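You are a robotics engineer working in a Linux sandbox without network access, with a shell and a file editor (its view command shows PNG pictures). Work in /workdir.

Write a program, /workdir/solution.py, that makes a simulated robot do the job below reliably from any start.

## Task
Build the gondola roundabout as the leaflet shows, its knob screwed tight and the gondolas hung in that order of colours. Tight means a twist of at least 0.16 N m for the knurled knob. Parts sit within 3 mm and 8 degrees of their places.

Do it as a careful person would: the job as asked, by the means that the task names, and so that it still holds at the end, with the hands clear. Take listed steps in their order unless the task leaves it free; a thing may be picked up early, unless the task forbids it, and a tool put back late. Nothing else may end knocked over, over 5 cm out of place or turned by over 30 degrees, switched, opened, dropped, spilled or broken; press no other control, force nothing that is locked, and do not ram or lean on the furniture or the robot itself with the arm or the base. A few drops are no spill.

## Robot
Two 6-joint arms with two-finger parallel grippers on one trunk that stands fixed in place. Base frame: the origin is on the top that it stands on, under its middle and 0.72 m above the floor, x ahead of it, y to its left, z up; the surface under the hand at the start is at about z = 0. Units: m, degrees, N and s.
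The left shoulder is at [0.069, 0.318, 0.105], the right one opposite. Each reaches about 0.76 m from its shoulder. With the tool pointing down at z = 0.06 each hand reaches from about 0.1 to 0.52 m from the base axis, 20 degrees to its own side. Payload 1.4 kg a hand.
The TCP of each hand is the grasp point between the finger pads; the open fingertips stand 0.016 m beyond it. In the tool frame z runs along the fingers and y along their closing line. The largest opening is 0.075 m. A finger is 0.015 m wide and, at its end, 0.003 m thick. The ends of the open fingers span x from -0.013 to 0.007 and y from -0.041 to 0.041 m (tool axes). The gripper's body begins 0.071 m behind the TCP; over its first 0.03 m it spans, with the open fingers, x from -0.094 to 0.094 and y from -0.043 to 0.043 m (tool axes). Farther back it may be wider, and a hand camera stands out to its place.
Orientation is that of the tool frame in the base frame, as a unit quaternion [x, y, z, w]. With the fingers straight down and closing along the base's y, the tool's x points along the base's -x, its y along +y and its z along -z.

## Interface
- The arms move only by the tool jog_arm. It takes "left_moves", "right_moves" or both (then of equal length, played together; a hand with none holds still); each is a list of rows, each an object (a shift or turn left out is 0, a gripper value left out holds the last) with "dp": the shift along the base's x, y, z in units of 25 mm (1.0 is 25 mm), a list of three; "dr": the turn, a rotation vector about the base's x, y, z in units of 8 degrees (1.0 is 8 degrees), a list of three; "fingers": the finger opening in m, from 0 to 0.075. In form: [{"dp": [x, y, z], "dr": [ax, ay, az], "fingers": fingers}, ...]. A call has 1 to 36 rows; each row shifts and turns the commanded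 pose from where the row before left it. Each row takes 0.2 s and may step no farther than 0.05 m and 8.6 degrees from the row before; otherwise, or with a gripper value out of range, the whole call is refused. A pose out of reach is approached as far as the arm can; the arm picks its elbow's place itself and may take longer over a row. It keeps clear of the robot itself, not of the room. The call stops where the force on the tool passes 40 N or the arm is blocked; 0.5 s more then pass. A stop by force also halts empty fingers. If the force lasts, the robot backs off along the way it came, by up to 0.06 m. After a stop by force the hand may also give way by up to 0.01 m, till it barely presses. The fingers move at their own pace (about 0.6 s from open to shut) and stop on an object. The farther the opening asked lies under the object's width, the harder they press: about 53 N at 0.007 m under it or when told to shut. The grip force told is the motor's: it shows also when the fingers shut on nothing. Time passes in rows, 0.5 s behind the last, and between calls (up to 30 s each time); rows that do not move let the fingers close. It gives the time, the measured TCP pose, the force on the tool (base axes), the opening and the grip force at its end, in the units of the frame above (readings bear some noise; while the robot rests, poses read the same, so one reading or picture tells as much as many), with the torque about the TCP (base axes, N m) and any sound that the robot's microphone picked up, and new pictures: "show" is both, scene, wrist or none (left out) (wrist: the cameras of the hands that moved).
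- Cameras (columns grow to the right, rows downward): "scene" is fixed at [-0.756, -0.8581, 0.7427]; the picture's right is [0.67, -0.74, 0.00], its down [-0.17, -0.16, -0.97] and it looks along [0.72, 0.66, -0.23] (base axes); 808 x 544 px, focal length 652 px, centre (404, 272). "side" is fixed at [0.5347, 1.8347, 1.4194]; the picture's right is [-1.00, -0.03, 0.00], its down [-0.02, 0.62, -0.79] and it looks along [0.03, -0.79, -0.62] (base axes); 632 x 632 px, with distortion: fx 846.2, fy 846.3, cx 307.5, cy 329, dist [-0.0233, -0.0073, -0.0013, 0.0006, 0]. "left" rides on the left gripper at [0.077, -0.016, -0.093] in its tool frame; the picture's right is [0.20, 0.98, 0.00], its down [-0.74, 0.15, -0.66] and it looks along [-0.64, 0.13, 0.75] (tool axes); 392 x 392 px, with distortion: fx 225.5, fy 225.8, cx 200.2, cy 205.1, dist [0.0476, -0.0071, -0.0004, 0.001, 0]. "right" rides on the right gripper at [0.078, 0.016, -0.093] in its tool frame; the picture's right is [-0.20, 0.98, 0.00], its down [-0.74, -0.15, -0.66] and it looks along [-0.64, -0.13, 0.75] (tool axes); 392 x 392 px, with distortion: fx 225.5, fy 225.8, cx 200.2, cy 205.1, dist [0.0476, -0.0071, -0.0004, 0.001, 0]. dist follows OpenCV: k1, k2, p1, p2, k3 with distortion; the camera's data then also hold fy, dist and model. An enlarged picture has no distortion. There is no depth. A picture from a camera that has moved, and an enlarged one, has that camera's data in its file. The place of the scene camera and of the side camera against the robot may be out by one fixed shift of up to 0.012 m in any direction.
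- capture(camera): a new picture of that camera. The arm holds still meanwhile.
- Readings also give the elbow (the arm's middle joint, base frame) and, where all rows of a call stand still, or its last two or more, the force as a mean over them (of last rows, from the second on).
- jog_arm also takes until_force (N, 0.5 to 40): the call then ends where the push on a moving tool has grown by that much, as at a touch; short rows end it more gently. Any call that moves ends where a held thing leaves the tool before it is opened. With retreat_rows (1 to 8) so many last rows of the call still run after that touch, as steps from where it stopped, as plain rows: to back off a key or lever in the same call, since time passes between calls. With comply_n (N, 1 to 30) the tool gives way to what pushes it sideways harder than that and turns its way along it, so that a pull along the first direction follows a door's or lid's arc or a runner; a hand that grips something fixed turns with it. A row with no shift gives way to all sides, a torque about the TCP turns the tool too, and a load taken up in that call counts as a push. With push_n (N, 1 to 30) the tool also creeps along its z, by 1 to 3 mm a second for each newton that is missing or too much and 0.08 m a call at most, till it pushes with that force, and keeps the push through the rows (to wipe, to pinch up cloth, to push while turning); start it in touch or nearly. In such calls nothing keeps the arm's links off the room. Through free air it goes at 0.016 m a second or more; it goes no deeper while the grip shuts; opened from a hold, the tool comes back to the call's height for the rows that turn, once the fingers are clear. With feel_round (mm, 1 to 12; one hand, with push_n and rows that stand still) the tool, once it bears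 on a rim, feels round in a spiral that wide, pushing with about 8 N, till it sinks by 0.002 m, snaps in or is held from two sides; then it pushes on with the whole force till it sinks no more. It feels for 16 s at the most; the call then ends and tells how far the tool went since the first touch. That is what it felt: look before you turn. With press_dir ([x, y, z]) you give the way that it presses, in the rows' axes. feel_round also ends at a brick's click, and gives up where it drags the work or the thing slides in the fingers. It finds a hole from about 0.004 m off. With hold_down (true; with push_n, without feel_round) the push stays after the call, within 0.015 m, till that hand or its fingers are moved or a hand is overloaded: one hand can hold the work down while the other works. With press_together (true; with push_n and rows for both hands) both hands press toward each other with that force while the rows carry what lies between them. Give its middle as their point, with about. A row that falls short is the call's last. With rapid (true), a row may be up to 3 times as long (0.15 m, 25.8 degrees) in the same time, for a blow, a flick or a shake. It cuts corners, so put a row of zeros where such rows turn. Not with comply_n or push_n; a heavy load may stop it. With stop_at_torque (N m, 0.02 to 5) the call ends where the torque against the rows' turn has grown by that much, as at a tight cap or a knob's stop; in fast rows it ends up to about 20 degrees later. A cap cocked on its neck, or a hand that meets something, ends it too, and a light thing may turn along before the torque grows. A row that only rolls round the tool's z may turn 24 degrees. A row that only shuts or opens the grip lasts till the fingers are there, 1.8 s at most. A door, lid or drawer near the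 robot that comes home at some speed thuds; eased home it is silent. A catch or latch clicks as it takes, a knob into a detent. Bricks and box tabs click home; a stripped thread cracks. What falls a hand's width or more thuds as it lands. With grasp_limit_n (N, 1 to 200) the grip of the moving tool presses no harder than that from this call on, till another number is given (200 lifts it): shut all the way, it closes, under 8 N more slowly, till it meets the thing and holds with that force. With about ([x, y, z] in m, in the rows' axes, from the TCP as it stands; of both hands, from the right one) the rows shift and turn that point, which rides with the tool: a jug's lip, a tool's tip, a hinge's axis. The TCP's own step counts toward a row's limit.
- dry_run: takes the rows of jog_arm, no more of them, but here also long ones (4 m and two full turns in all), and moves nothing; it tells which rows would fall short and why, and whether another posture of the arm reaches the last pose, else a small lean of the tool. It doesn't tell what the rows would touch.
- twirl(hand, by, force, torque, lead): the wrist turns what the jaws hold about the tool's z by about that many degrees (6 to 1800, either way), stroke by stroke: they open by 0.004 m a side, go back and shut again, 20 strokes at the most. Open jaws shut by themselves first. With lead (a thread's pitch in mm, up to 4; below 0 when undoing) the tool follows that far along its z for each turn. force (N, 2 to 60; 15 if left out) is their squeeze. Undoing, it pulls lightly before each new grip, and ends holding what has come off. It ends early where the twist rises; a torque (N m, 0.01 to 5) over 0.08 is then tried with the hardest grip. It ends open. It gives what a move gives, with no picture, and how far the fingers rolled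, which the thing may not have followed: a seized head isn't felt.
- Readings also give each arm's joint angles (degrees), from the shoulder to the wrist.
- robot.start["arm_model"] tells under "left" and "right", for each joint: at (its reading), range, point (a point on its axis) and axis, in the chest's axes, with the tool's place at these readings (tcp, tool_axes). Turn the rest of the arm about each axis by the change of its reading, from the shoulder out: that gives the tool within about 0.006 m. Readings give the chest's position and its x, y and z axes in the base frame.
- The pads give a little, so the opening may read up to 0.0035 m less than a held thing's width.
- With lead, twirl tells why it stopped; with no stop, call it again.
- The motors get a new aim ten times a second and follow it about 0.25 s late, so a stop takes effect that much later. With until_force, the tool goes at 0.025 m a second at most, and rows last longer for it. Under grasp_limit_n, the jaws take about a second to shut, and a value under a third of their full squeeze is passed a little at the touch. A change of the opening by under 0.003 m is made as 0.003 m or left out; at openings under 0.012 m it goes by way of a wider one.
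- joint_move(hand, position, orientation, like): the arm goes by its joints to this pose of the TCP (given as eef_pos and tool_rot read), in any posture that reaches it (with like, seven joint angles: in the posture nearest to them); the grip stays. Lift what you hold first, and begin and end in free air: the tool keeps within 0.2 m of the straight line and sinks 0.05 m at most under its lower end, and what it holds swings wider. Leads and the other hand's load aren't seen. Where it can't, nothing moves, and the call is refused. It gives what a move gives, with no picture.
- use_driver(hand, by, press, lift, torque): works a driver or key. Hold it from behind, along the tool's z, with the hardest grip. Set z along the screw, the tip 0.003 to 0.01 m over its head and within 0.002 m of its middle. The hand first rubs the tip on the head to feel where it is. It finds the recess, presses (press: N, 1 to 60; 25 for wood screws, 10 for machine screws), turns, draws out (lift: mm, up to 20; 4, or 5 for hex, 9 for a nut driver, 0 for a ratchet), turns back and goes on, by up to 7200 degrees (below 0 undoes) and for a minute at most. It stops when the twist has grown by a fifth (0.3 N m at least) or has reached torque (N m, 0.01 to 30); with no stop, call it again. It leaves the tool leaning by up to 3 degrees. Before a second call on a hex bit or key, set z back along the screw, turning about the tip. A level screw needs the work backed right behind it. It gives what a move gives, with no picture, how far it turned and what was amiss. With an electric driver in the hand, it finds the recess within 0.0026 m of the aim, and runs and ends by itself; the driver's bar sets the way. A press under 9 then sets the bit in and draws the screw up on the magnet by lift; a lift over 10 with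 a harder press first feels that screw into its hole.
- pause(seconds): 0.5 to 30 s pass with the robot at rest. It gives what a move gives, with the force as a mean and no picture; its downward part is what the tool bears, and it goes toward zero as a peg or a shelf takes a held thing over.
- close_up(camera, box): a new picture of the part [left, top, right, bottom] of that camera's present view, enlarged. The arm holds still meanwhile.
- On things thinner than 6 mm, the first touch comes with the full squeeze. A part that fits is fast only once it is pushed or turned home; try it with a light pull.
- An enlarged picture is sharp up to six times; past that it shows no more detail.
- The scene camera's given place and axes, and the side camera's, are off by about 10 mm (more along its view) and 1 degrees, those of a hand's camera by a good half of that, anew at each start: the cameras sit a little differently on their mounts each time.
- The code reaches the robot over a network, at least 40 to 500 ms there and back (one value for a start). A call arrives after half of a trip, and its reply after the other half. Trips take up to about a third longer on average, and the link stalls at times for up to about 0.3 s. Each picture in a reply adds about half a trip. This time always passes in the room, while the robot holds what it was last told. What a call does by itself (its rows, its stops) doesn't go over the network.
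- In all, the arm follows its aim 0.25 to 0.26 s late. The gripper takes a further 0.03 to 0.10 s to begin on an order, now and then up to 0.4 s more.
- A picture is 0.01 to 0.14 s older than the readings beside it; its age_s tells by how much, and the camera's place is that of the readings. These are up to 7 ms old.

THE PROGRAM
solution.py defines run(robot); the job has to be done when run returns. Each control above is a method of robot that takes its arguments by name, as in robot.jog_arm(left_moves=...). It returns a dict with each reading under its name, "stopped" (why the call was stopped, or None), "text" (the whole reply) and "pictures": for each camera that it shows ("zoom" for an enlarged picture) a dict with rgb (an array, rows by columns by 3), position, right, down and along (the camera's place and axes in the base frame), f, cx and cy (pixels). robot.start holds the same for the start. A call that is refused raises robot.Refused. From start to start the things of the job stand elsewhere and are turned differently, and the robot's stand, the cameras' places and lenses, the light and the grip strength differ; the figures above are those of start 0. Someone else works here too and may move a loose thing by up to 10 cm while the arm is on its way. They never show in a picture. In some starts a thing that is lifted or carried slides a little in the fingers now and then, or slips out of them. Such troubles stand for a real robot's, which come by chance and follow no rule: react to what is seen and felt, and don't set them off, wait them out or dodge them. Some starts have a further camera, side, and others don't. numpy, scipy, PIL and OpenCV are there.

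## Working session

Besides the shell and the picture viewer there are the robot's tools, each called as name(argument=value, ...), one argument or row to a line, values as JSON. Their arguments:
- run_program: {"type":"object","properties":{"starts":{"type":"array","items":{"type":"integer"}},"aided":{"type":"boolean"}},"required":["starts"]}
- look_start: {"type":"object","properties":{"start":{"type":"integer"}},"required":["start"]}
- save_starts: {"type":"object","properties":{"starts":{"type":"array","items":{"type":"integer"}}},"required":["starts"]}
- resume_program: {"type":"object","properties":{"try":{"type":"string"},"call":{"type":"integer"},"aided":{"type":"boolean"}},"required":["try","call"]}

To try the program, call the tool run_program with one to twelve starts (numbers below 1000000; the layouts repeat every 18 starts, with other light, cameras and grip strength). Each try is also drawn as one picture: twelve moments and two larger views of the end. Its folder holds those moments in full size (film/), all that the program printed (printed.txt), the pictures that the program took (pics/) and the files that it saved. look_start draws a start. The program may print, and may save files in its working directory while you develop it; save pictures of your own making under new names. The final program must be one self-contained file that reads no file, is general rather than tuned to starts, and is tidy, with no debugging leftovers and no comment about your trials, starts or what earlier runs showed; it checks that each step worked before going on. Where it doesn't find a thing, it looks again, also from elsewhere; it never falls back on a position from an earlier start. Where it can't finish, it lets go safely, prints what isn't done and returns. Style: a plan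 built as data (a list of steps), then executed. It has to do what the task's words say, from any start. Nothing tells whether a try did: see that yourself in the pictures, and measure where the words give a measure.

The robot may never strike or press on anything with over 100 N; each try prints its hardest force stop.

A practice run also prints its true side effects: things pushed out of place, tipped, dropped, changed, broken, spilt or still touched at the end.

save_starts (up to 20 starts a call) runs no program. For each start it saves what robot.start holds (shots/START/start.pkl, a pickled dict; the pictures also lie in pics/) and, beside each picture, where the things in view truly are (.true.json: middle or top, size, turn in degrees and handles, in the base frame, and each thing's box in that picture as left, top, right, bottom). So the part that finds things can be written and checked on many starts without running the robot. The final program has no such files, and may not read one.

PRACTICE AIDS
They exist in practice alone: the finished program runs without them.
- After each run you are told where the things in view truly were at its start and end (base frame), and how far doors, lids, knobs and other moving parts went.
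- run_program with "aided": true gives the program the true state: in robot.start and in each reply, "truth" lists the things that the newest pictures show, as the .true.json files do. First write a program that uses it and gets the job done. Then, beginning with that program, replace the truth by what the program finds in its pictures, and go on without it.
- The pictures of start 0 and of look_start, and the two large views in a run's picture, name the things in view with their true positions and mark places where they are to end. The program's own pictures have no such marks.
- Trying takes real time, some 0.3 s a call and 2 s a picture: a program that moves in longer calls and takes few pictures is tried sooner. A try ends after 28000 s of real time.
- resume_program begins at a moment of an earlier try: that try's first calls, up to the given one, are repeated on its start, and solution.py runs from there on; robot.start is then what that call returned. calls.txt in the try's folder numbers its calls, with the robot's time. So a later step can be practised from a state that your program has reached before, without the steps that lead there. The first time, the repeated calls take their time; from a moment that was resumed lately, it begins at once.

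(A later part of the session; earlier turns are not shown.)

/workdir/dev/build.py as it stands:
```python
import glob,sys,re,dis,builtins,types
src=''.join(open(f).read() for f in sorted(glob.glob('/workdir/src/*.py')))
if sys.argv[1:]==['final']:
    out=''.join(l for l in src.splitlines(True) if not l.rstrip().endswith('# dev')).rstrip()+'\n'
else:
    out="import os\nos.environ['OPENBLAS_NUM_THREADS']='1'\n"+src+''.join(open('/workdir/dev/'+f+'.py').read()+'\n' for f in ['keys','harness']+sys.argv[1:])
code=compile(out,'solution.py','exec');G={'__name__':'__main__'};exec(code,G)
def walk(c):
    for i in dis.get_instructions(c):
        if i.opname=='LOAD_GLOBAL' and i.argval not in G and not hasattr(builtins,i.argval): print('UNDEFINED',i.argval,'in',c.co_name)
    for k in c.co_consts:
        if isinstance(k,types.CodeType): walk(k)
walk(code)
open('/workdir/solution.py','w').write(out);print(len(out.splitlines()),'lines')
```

```bash
cd /workdir && rm -rf bak/src_v5pre && cp -r src bak/src_v5 && python dev/build.py
```

```text
2918 lines
```

run_program(
  starts=[115,107,122,123,126,127,128,131,134,137],
)

```text
start 115: the program ran to its end; ended at 2209 s after 1303 calls; force stops 0; side effects: none; picture: runs/042_start115/film.png
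truly, at the start (base frame, m): roundabout base middle [0.36, 0.145, 0.098], turned -90.0 degrees; toy fir middle [0.432, 0.479, 0.044], turned 96.0 degrees; toy fir middle [0.5, 0.427, 0.044], turned -166.0 degrees; red slalom flag middle [0.465, 0.364, 0.041], turned -90.0 degrees; blue slalom flag middle [0.465, 0.296, 0.041], turned -90.0 degrees; station house middle [0.293, 0.526, 0.024], turned -2.0 degrees; station roof middle [0.188, 0.469, 0.011], turned -112.0 degrees; long mast sleeve middle [0.312, 0.339, 0.027], turned -153.0 degrees; short mast sleeve middle [0.115, -0.233, 0.012], turned -58.0 degrees; bearing ring middle [0.236, -0.213, 0.014], turned -114.0 degrees; lift wheel middle [0.391, -0.403, 0.021], turned -83.0 degrees; red gondola middle [0.423, 0.296, 0.046], turned 4.0 degrees; yellow gondola middle [0.332, -0.152, 0.046], turned -92.0 degrees; blue gondola middle [0.369, 0.613, 0.017], turned 4.0 degrees; green gondola middle [0.476, -0.217, 0.046], turned -113.0 degrees; orange gondola middle [0.338, 0.452, 0.046], turned -108.0 degrees
truly, at the end (base frame, m): roundabout base middle [0.36, 0.145, 0.098], turned -90.0 degrees; toy fir middle [0.439, 0.067, 0.054], turned 35.0 degrees; toy fir middle [0.438, 0.223, 0.054], turned 178.0 degrees; red slalom flag middle [0.282, 0.222, 0.051], turned -91.0 degrees; blue slalom flag middle [0.282, 0.067, 0.051], turned -90.0 degrees; station house middle [0.361, 0.145, 0.046], turned -83.0 degrees; station roof middle [0.36, 0.145, 0.072], turned 159.0 degrees; long mast sleeve middle [0.36, 0.145, 0.101], turned -180.0 degrees; short mast sleeve middle [0.36, 0.144, 0.131], turned -49.0 degrees; bearing ring middle [0.36, 0.144, 0.147], turned -65.0 degrees; lift wheel middle [0.361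, 0.144, 0.164], turned -33.0 degrees; red gondola middle [0.297, 0.186, 0.137], turned -12.0 degrees; yellow gondola middle [0.293, 0.108, 0.137], turned -36.0 degrees; blue gondola middle [0.356, 0.069, 0.137], turned -107.0 degrees; green gondola middle [0.424, 0.103, 0.137], turned -55.0 degrees; orange gondola middle [0.428, 0.178, 0.137], turned -127.0 degrees
The roundabout is built.

start 107: the program ran to its end; ended at 2321 s after 1325 calls; force stops 1, the hardest at 40 N; side effects: none; picture: runs/042_start107/film.png
truly, at the start (base frame, m): roundabout base middle [0.31, 0.345, 0.098], turned -90.0 degrees; toy fir middle [0.407, 0.647, 0.044], turned -71.0 degrees; toy fir middle [0.331, 0.499, 0.044], turned -4.0 degrees; red slalom flag middle [0.415, 0.564, 0.041], turned -90.0 degrees; blue slalom flag middle [0.415, 0.496, 0.041], turned -90.0 degrees; station house middle [0.169, 0.696, 0.021], turned 57.0 degrees; station roof middle [0.261, 0.632, 0.02], turned -166.0 degrees; long mast sleeve middle [0.241, 0.486, 0.027], turned 168.0 degrees; short mast sleeve middle [0.214, -0.227, 0.021], turned -136.0 degrees; bearing ring middle [0.018, -0.081, 0.005], turned 6.0 degrees; lift wheel middle [0.363, -0.227, 0.021], turned 83.0 degrees; red gondola middle [0.325, 0.565, 0.046], turned -90.0 degrees; yellow gondola middle [0.255, 0.04, 0.046], turned -125.0 degrees; blue gondola middle [0.536, 0.561, 0.017], turned 89.0 degrees; green gondola middle [0.22, 0.138, 0.046], turned -26.0 degrees; orange gondola middle [0.378, 0.545, 0.046], turned 176.0 degrees
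truly, at the end (base frame, m): roundabout base middle [0.31, 0.345, 0.098], turned -90.0 degrees; toy fir middle [0.388, 0.268, 0.054], turned -127.0 degrees; toy fir middle [0.389, 0.423, 0.054], turned -49.0 degrees; red slalom flag middle [0.232, 0.423, 0.051], turned -90.0 degrees; blue slalom flag middle [0.231, 0.268, 0.051], turned -92.0 degrees; station house middle [0.309, 0.345, 0.046], turned -83.0 degrees; station roof middle [0.31, 0.345, 0.072], turned 127.0 degrees; long mast sleeve middle [0.309, 0.345, 0.101], turned 88.0 degrees; short mast sleeve middle [0.31, 0.346, 0.131], turned -63.0 degrees; bearing ring middle [0.31, 0.345, 0.147], turned 135.0 degrees; lift wheel middle [0.31, 0.345, 0.164], turned 146.0 degrees; red gondola middle [0.247, 0.386, 0.137], turned -150.0 degrees; yellow gondola middle [0.242, 0.311, 0.137], turned -72.0 degrees; blue gondola middle [0.304, 0.269, 0.137], turned 87.0 degrees; green gondola middle [0.374, 0.302, 0.137], turned -11.0 degrees; orange gondola middle [0.378, 0.378, 0.137], turned 176.0 degrees
SlideOnMast(name='roof', height=51, yaw=0): the left arm was stopped: stopped in row 1 (left hand): the force on the tool passed its limit at 40 N (the readings are from after the stop); the commanded pose is now the measured one
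The roundabout is built.

start 122: the program ran to its end; ended at 2720 s after 1321 calls; force stops 0; side effects: none; picture: runs/042_start122/film.png
truly, at the start (base frame, m): roundabout base middle [0.36, 0.195, 0.098], turned -90.0 degrees; toy fir middle [0.517, 0.523, 0.035], turned 88.0 degrees; toy fir middle [0.376, 0.664, 0.014], turned 53.0 degrees; red slalom flag middle [0.465, 0.414, 0.041], turned -90.0 degrees; blue slalom flag middle [0.465, 0.346, 0.041], turned -90.0 degrees; station house middle [0.295, 0.57, 0.024], turned 87.0 degrees; station roof middle [0.28, 0.44, 0.02], turned -90.0 degrees; long mast sleeve middle [0.299, 0.362, 0.027], turned 29.0 degrees; short mast sleeve middle [0.167, -0.202, 0.012], turned -165.0 degrees; bearing ring middle [0.22, -0.364, 0.009], turned -130.0 degrees; lift wheel middle [0.41, -0.29, 0.021], turned -90.0 degrees; red gondola middle [0.375, 0.415, 0.046], turned -90.0 degrees; yellow gondola middle [0.332, -0.133, 0.046], turned -72.0 degrees; blue gondola middle [0.435, 0.575, 0.046], turned -163.0 degrees; green gondola middle [0.328, 0.052, 0.046], turned -3.0 degrees; orange gondola middle [0.359, 0.504, 0.046], turned 95.0 degrees
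truly, at the end (base frame, m): roundabout base middle [0.36, 0.194, 0.098], turned -90.0 degrees; toy fir middle [0.439, 0.272, 0.054], turned 86.0 degrees; toy fir middle [0.438, 0.116, 0.054], turned -127.0 degrees; red slalom flag middle [0.283, 0.272, 0.051], turned -92.0 degrees; blue slalom flag middle [0.283, 0.116, 0.051], turned -91.0 degrees; station house middle [0.36, 0.194, 0.046], turned 16.0 degrees; station roof middle [0.36, 0.194, 0.072], turned -134.0 degrees; long mast sleeve middle [0.36, 0.194, 0.101], turned 4.0 degrees; short mast sleeve middle [0.361, 0.195, 0.131], turned -77.0 degrees; bearing ring middle [0.361, 0.194, 0.147], turned 7.0 degrees; lift wheel middle [0.361, 0.195, 0.164], turned -30.0 degrees; red gondola middle [0.294, 0.233, 0.137], turned -131.0 degrees; yellow gondola middle [0.294, 0.156, 0.137], turned -12.0 degrees; blue gondola middle [0.36, 0.118, 0.137], turned 97.0 degrees; green gondola middle [0.425, 0.156, 0.137], turned -12.0 degrees; orange gondola middle [0.426, 0.233, 0.137], turned 75.0 degrees
The roundabout is built.

start 123: the program ran to its end; ended at 2474 s after 1378 calls; force stops 0; side effects: none; picture: runs/042_start123/film.png
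truly, at the start (base frame, m): roundabout base middle [0.26, 0.145, 0.098], turned -90.0 degrees; toy fir middle [0.287, 0.453, 0.044], turned 168.0 degrees; toy fir middle [0.416, 0.359, 0.035], turned -139.0 degrees; red slalom flag middle [0.365, 0.364, 0.041], turned -90.0 degrees; blue slalom flag middle [0.365, 0.296, 0.041], turned -90.0 degrees; station house middle [0.153, 0.53, 0.024], turned 10.0 degrees; station roof middle [0.18, 0.39, 0.02], turned -90.0 degrees; long mast sleeve middle [0.213, 0.289, 0.027], turned -97.0 degrees; short mast sleeve middle [0.203, -0.191, 0.021], turned 110.0 degrees; bearing ring middle [0.146, -0.294, 0.014], turned 82.0 degrees; lift wheel middle [0.31, -0.34, 0.021], turned -90.0 degrees; red gondola middle [0.275, 0.365, 0.046], turned -90.0 degrees; yellow gondola middle [0.255, -0.18, 0.046], turned -90.0 degrees; blue gondola middle [0.364, 0.532, 0.046], turned 148.0 degrees; green gondola middle [0.192, -0.126, 0.046], turned -84.0 degrees; orange gondola middle [0.488, 0.3, 0.017], turned -84.0 degrees
truly, at the end (base frame, m): roundabout base middle [0.26, 0.145, 0.098], turned -90.0 degrees; toy fir middle [0.337, 0.068, 0.054], turned 107.0 degrees; toy fir middle [0.339, 0.223, 0.054], turned -164.0 degrees; red slalom flag middle [0.183, 0.224, 0.051], turned -90.0 degrees; blue slalom flag middle [0.182, 0.067, 0.051], turned -91.0 degrees; station house middle [0.26, 0.145, 0.046], turned -104.0 degrees; station roof middle [0.26, 0.145, 0.072], turned 168.0 degrees; long mast sleeve middle [0.26, 0.145, 0.101], turned -79.0 degrees; short mast sleeve middle [0.26, 0.145, 0.131], turned 145.0 degrees; bearing ring middle [0.26, 0.145, 0.147], turned 106.0 degrees; lift wheel middle [0.261, 0.145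, 0.164], turned -90.0 degrees; red gondola middle [0.195, 0.185, 0.136], turned -158.0 degrees; yellow gondola middle [0.193, 0.108, 0.136], turned -86.0 degrees; blue gondola middle [0.261, 0.071, 0.137], turned 31.0 degrees; green gondola middle [0.327, 0.108, 0.137], turned -43.0 degrees; orange gondola middle [0.326, 0.183, 0.137], turned -28.0 degrees
StartOnThread(name='knob', height=174.5, yaw=0): the knob is not where it should be
The roundabout is built.

start 126: the program ran to its end; ended at 3193 s after 1550 calls; force stops 0; side effects: none; picture: runs/042_start126/film.png
truly, at the start (base frame, m): roundabout base middle [0.31, 0.345, 0.098], turned -90.0 degrees; toy fir middle [0.444, 0.721, 0.044], turned 26.0 degrees; toy fir middle [0.377, 0.502, 0.044], turned -14.0 degrees; red slalom flag middle [0.415, 0.564, 0.041], turned -90.0 degrees; blue slalom flag middle [0.415, 0.496, 0.041], turned -90.0 degrees; station house middle [0.256, 0.725, 0.024], turned 24.0 degrees; station roof middle [0.23, 0.59, 0.02], turned -90.0 degrees; long mast sleeve middle [0.245, 0.532, 0.027], turned -157.0 degrees; short mast sleeve middle [0.216, -0.194, 0.021], turned 81.0 degrees; bearing ring middle [0.236, -0.018, 0.014], turned 102.0 degrees; lift wheel middle [0.353, -0.212, 0.021], turned 88.0 degrees; red gondola middle [0.454, 0.623, 0.046], turned 91.0 degrees; yellow gondola middle [0.288, 0.048, 0.046], turned -111.0 degrees; blue gondola middle [0.342, 0.653, 0.046], turned -29.0 degrees; green gondola middle [0.283, 0.206, 0.046], turned 71.0 degrees; orange gondola middle [0.311, 0.584, 0.046], turned 113.0 degrees
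truly, at the end (base frame, m): roundabout base middle [0.31, 0.345, 0.098], turned -90.0 degrees; toy fir middle [0.388, 0.267, 0.054], turned -57.0 degrees; toy fir middle [0.387, 0.423, 0.054], turned 2.0 degrees; red slalom flag middle [0.232, 0.424, 0.051], turned -90.0 degrees; blue slalom flag middle [0.232, 0.267, 0.051], turned -93.0 degrees; station house middle [0.31, 0.345, 0.046], turned -26.0 degrees; station roof middle [0.31, 0.345, 0.072], turned -138.0 degrees; long mast sleeve middle [0.31, 0.345, 0.101], turned -107.0 degrees; short mast sleeve middle [0.31, 0.346, 0.131], turned 155.0 degrees; bearing ring middle [0.309, 0.345, 0.147], turned 172.0 degrees; lift wheel middle [0.31, 0.345, 0.164], turned 148.0 degrees; red gondola middle [0.246, 0.385, 0.136], turned 44.0 degrees; yellow gondola middle [0.244, 0.311, 0.136], turned -57.0 degrees; blue gondola middle [0.306, 0.27, 0.137], turned -147.0 degrees; green gondola middle [0.375, 0.305, 0.137], turned 58.0 degrees; orange gondola middle [0.378, 0.382, 0.137], turned 85.0 degrees
SlideOnMast(name='long sleeve', height=73, yaw=0): the long sleeve slipped out of the left hand
SlideOnMast(name='long sleeve', height=73, yaw=0): the long sleeve slipped out of the left hand
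Hang(name='purple gondola', fork=3): the purple gondola is not where it should be
Hang(name='purple gondola', fork=3): the base was not found
The roundabout is built.

start 127: the program ran to its end; ended at 2839 s after 1609 calls; force stops 0; side effects: none; picture: runs/042_start127/film.png
truly, at the start (base frame, m): roundabout base middle [0.26, 0.195, 0.098], turned -90.0 degrees; toy fir middle [0.403, 0.565, 0.044], turned 150.0 degrees; toy fir middle [0.403, 0.482, 0.044], turned -42.0 degrees; red slalom flag middle [0.365, 0.414, 0.041], turned -90.0 degrees; blue slalom flag middle [0.365, 0.346, 0.041], turned -90.0 degrees; station house middle [0.124, 0.555, 0.023], turned -109.0 degrees; station roof middle [0.18, 0.44, 0.02], turned -90.0 degrees; long mast sleeve middle [0.207, 0.337, 0.027], turned -117.0 degrees; short mast sleeve middle [0.192, -0.201, 0.021], turned -66.0 degrees; bearing ring middle [0.151, -0.172, 0.014], turned -78.0 degrees; lift wheel middle [0.285, -0.324, 0.021], turned -93.0 degrees; red gondola middle [0.321, 0.359, 0.046], turned -91.0 degrees; yellow gondola middle [0.253, -0.145, 0.046], turned 25.0 degrees; blue gondola middle [0.258, 0.583, 0.046], turned 151.0 degrees; green gondola middle [0.325, -0.135, 0.046], turned 48.0 degrees; orange gondola middle [0.481, 0.346, 0.017], turned -90.0 degrees
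truly, at the end (base frame, m): roundabout base middle [0.26, 0.195, 0.098], turned -90.0 degrees; toy fir middle [0.339, 0.117, 0.054], turned 104.0 degrees; toy fir middle [0.339, 0.273, 0.054], turned -63.0 degrees; red slalom flag middle [0.182, 0.273, 0.051], turned -90.0 degrees; blue slalom flag middle [0.182, 0.117, 0.051], turned -91.0 degrees; station house middle [0.26, 0.196, 0.046], turned 62.0 degrees; station roof middle [0.26, 0.195, 0.072], turned -130.0 degrees; long mast sleeve middle [0.26, 0.196, 0.101], turned 158.0 degrees; short mast sleeve middle [0.261, 0.195, 0.131], turned -22.0 degrees; bearing ring middle [0.26, 0.196, 0.147], turned -30.0 degrees; lift wheel middle [0.261, 0.195, 0.164], turned 29.0 degrees; red gondola middle [0.195, 0.234, 0.137], turned 159.0 degrees; yellow gondola middle [0.194, 0.157, 0.137], turned 74.0 degrees; blue gondola middle [0.259, 0.121, 0.137], turned 20.0 degrees; green gondola middle [0.326, 0.156, 0.137], turned 50.0 degrees; orange gondola middle [0.326, 0.232, 0.137], turned -22.0 degrees
Hang(name='red gondola', fork=2): the red gondola slipped out of the left hand
Hang(name='orange gondola', fork=4): the orange gondola slipped out of the left hand
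Hang(name='green gondola', fork=5): the green gondola slipped out of the left hand
The roundabout is built.

start 128: the program ran to its end; ended at 2790 s after 1373 calls; force stops 0; side effects: none; picture: runs/042_start128/film.png
truly, at the start (base frame, m): roundabout base middle [0.36, 0.145, 0.098], turned -90.0 degrees; toy fir middle [0.519, 0.489, 0.035], turned 86.0 degrees; toy fir middle [0.519, 0.436, 0.035], turned 26.0 degrees; red slalom flag middle [0.465, 0.364, 0.041], turned -90.0 degrees; blue slalom flag middle [0.465, 0.296, 0.041], turned -90.0 degrees; station house middle [0.362, 0.412, 0.024], turned 104.0 degrees; station roof middle [0.28, 0.39, 0.02], turned -90.0 degrees; long mast sleeve middle [0.28, 0.305, 0.027], turned -90.0 degrees; short mast sleeve middle [0.201, -0.275, 0.01], turned 102.0 degrees; bearing ring middle [0.272, -0.323, 0.014], turned -105.0 degrees; lift wheel middle [0.412, -0.393, 0.021], turned 92.0 degrees; red gondola middle [0.447, 0.461, 0.046], turned -28.0 degrees; yellow gondola middle [0.317, -0.156, 0.046], turned -118.0 degrees; blue gondola middle [0.36, 0.601, 0.017], turned 3.0 degrees; green gondola middle [0.429, -0.21, 0.046], turned 142.0 degrees; orange gondola middle [0.506, 0.376, 0.046], turned -102.0 degrees
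truly, at the end (base frame, m): roundabout base middle [0.36, 0.145, 0.098], turned -90.0 degrees; toy fir middle [0.438, 0.066, 0.054], turned 42.0 degrees; toy fir middle [0.438, 0.223, 0.054], turned -45.0 degrees; red slalom flag middle [0.283, 0.222, 0.051], turned -90.0 degrees; blue slalom flag middle [0.282, 0.066, 0.051], turned -92.0 degrees; station house middle [0.36, 0.144, 0.046], turned 75.0 degrees; station roof middle [0.36, 0.145, 0.072], turned -138.0 degrees; long mast sleeve middle [0.361, 0.145, 0.101], turned -134.0 degrees; short mast sleeve middle [0.36, 0.145, 0.131], turned 63.0 degrees; bearing ring middle [0.361, 0.144, 0.147], turned -63.0 degrees; lift wheel middle [0.36, 0.145, 0.164], turned 151.0 degrees; red gondola middle [0.292, 0.181, 0.137], turned -87.0 degrees; yellow gondola middle [0.295, 0.105, 0.137], turned -53.0 degrees; blue gondola middle [0.362, 0.07, 0.137], turned -123.0 degrees; green gondola middle [0.425, 0.108, 0.137], turned -156.0 degrees; orange gondola middle [0.424, 0.185, 0.137], turned -108.0 degrees
The roundabout is built.

start 131: the program ran to its end; ended at 2614 s after 1418 calls; force stops 0; side effects: none; picture: runs/042_start131/film.png
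truly, at the start (base frame, m): roundabout base middle [0.26, 0.195, 0.098], turned -90.0 degrees; toy fir middle [0.49, 0.324, 0.014], turned 92.0 degrees; toy fir middle [0.311, 0.562, 0.044], turned 152.0 degrees; red slalom flag middle [0.365, 0.414, 0.041], turned -90.0 degrees; blue slalom flag middle [0.365, 0.346, 0.041], turned -90.0 degrees; station house middle [0.14, 0.552, 0.024], turned 161.0 degrees; station roof middle [0.18, 0.44, 0.02], turned -90.0 degrees; long mast sleeve middle [0.197, 0.351, 0.027], turned 7.0 degrees; short mast sleeve middle [0.201, -0.222, 0.021], turned 108.0 degrees; bearing ring middle [-0.046, -0.208, 0.005], turned -147.0 degrees; lift wheel middle [0.31, -0.29, 0.021], turned -90.0 degrees; red gondola middle [0.3, 0.448, 0.046], turned -23.0 degrees; yellow gondola middle [0.241, -0.145, 0.046], turned -126.0 degrees; blue gondola middle [0.246, 0.584, 0.046], turned -129.0 degrees; green gondola middle [0.373, -0.151, 0.046], turned -150.0 degrees; orange gondola middle [0.484, 0.378, 0.017], turned -93.0 degrees
truly, at the end (base frame, m): roundabout base middle [0.26, 0.195, 0.098], turned -90.0 degrees; toy fir middle [0.338, 0.116, 0.054], turned 139.0 degrees; toy fir middle [0.338, 0.273, 0.054], turned 131.0 degrees; red slalom flag middle [0.183, 0.272, 0.051], turned 91.0 degrees; blue slalom flag middle [0.182, 0.117, 0.051], turned -90.0 degrees; station house middle [0.26, 0.195, 0.046], turned 63.0 degrees; station roof middle [0.26, 0.195, 0.072], turned 146.0 degrees; long mast sleeve middle [0.26, 0.195, 0.101], turned -75.0 degrees; short mast sleeve middle [0.259, 0.195, 0.131], turned 155.0 degrees; lift wheel middle [0.261, 0.195, 0.164], turned 28.0 degrees; red gondola middle [0.195, 0.235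, 0.136], turned -87.0 degrees; yellow gondola middle [0.192, 0.159, 0.136], turned -110.0 degrees; blue gondola middle [0.259, 0.119, 0.137], turned 98.0 degrees; green gondola middle [0.325, 0.155, 0.137], turned -131.0 degrees; orange gondola middle [0.326, 0.231, 0.137], turned -124.0 degrees; purple gondola middle [0.264, 0.271, 0.137], turned -8.0 degrees
The roundabout is built.

start 134: the program ran to its end; ended at 2663 s after 1608 calls; force stops 0; side effects: none; picture: runs/042_start134/film.png
truly, at the start (base frame, m): roundabout base middle [0.36, 0.195, 0.098], turned -90.0 degrees; toy fir middle [0.482, 0.554, 0.044], turned 107.0 degrees; toy fir middle [0.501, 0.495, 0.044], turned 141.0 degrees; red slalom flag middle [0.465, 0.414, 0.041], turned -90.0 degrees; blue slalom flag middle [0.465, 0.346, 0.041], turned -90.0 degrees; station house middle [0.402, 0.464, 0.024], turned -41.0 degrees; station roof middle [0.314, 0.461, 0.02], turned 179.0 degrees; long mast sleeve middle [0.28, 0.355, 0.027], turned -90.0 degrees; short mast sleeve middle [0.201, -0.133, 0.01], turned -90.0 degrees; lift wheel middle [0.4, -0.38, 0.021], turned 14.0 degrees; red gondola middle [0.558, 0.38, 0.017], turned 102.0 degrees; yellow gondola middle [0.35, -0.157, 0.046], turned 71.0 degrees; blue gondola middle [0.286, 0.564, 0.046], turned 3.0 degrees; green gondola middle [0.486, -0.19, 0.046], turned 12.0 degrees; orange gondola middle [0.425, 0.373, 0.046], turned -170.0 degrees; purple gondola middle [0.382, 0.584, 0.046], turned -142.0 degrees
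truly, at the end (base frame, m): roundabout base middle [0.363, 0.192, 0.098], turned -88.0 degrees; toy fir middle [0.444, 0.117, 0.054], turned 72.0 degrees; toy fir middle [0.438, 0.273, 0.054], turned 139.0 degrees; red slalom flag middle [0.282, 0.267, 0.051], turned -88.0 degrees; blue slalom flag middle [0.287, 0.111, 0.051], turned -90.0 degrees; station house middle [0.363, 0.192, 0.046], turned -73.0 degrees; station roof middle [0.364, 0.192, 0.072], turned 134.0 degrees; long mast sleeve middle [0.363, 0.192, 0.101], turned -93.0 degrees; short mast sleeve middle [0.364, 0.192, 0.131], turned -4.0 degrees; bearing ring middle [0.363, 0.191, 0.147], turned 43.0 degrees; lift wheel middle [0.362, 0.192, 0.164], turned 157.0 degrees; red gondola middle [0.292, 0.221, 0.137], turned -20.0 degrees; yellow gondola middle [0.302, 0.145, 0.137], turned 137.0 degrees; blue gondola middle [0.371, 0.116, 0.137], turned -102.0 degrees; green gondola middle [0.432, 0.162, 0.137], turned 75.0 degrees; orange gondola middle [0.423, 0.238, 0.137], turned -158.0 degrees
Plug(name='blue flag', socket='near right'): the blue flag does not go in
Plug(name='blue flag', socket='near right'): the blue flag does not go in
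Hang(name='orange gondola', fork=4): the orange gondola does not go into its fork
The roundabout is built.

start 137: the program ran to its end; ended at 2434 s after 1344 calls; force stops 0; side effects: none; picture: runs/042_start137/film.png
truly, at the start (base frame, m): roundabout base middle [0.26, 0.195, 0.098], turned -90.0 degrees; toy fir middle [0.351, 0.561, 0.044], turned 40.0 degrees; toy fir middle [0.485, 0.567, 0.014], turned -112.0 degrees; red slalom flag middle [0.365, 0.414, 0.041], turned -90.0 degrees; blue slalom flag middle [0.365, 0.346, 0.041], turned -90.0 degrees; station house middle [0.17, 0.568, 0.024], turned -99.0 degrees; station roof middle [0.18, 0.44, 0.02], turned -90.0 degrees; long mast sleeve middle [0.18, 0.355, 0.027], turned -90.0 degrees; short mast sleeve middle [0.139, -0.193, 0.021], turned -142.0 degrees; bearing ring middle [0.133, -0.368, 0.014], turned -21.0 degrees; lift wheel middle [0.313, -0.32, 0.021], turned 92.0 degrees; red gondola middle [0.283, 0.433, 0.046], turned 96.0 degrees; yellow gondola middle [0.258, -0.194, 0.046], turned 172.0 degrees; blue gondola middle [0.252, 0.546, 0.046], turned 60.0 degrees; green gondola middle [0.357, -0.143, 0.046], turned 162.0 degrees; orange gondola middle [0.275, 0.485, 0.046], turned -90.0 degrees
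truly, at the end (base frame, m): roundabout base middle [0.26, 0.195, 0.098], turned -90.0 degrees; toy fir middle [0.338, 0.272, 0.054], turned 36.0 degrees; toy fir middle [0.338, 0.117, 0.054], turned -31.0 degrees; red slalom flag middle [0.183, 0.273, 0.051], turned 90.0 degrees; blue slalom flag middle [0.182, 0.117, 0.051], turned -90.0 degrees; station house middle [0.259, 0.195, 0.046], turned 180.0 degrees; short mast sleeve middle [0.26, 0.195, 0.131], turned -97.0 degrees; bearing ring middle [0.26, 0.195, 0.147], turned -48.0 degrees; lift wheel middle [0.261, 0.195, 0.164], turned -153.0 degrees; red gondola middle [0.197, 0.236, 0.136], turned 37.0 degrees; yellow gondola middle [0.192, 0.161, 0.136], turned -161.0 degrees; blue gondola middle [0.256, 0.121, 0.137], turned -59.0 degrees; green gondola middle [0.324, 0.154, 0.137], turned -179.0 degrees; orange gondola middle [0.328, 0.229, 0.137], turned -122.0 degrees; purple gondola middle [0.265, 0.271, 0.137], turned 167.0 degrees; knurled knob middle [0.26, 0.195, 0.187], turned -50.0 degrees
The roundabout is built.
```

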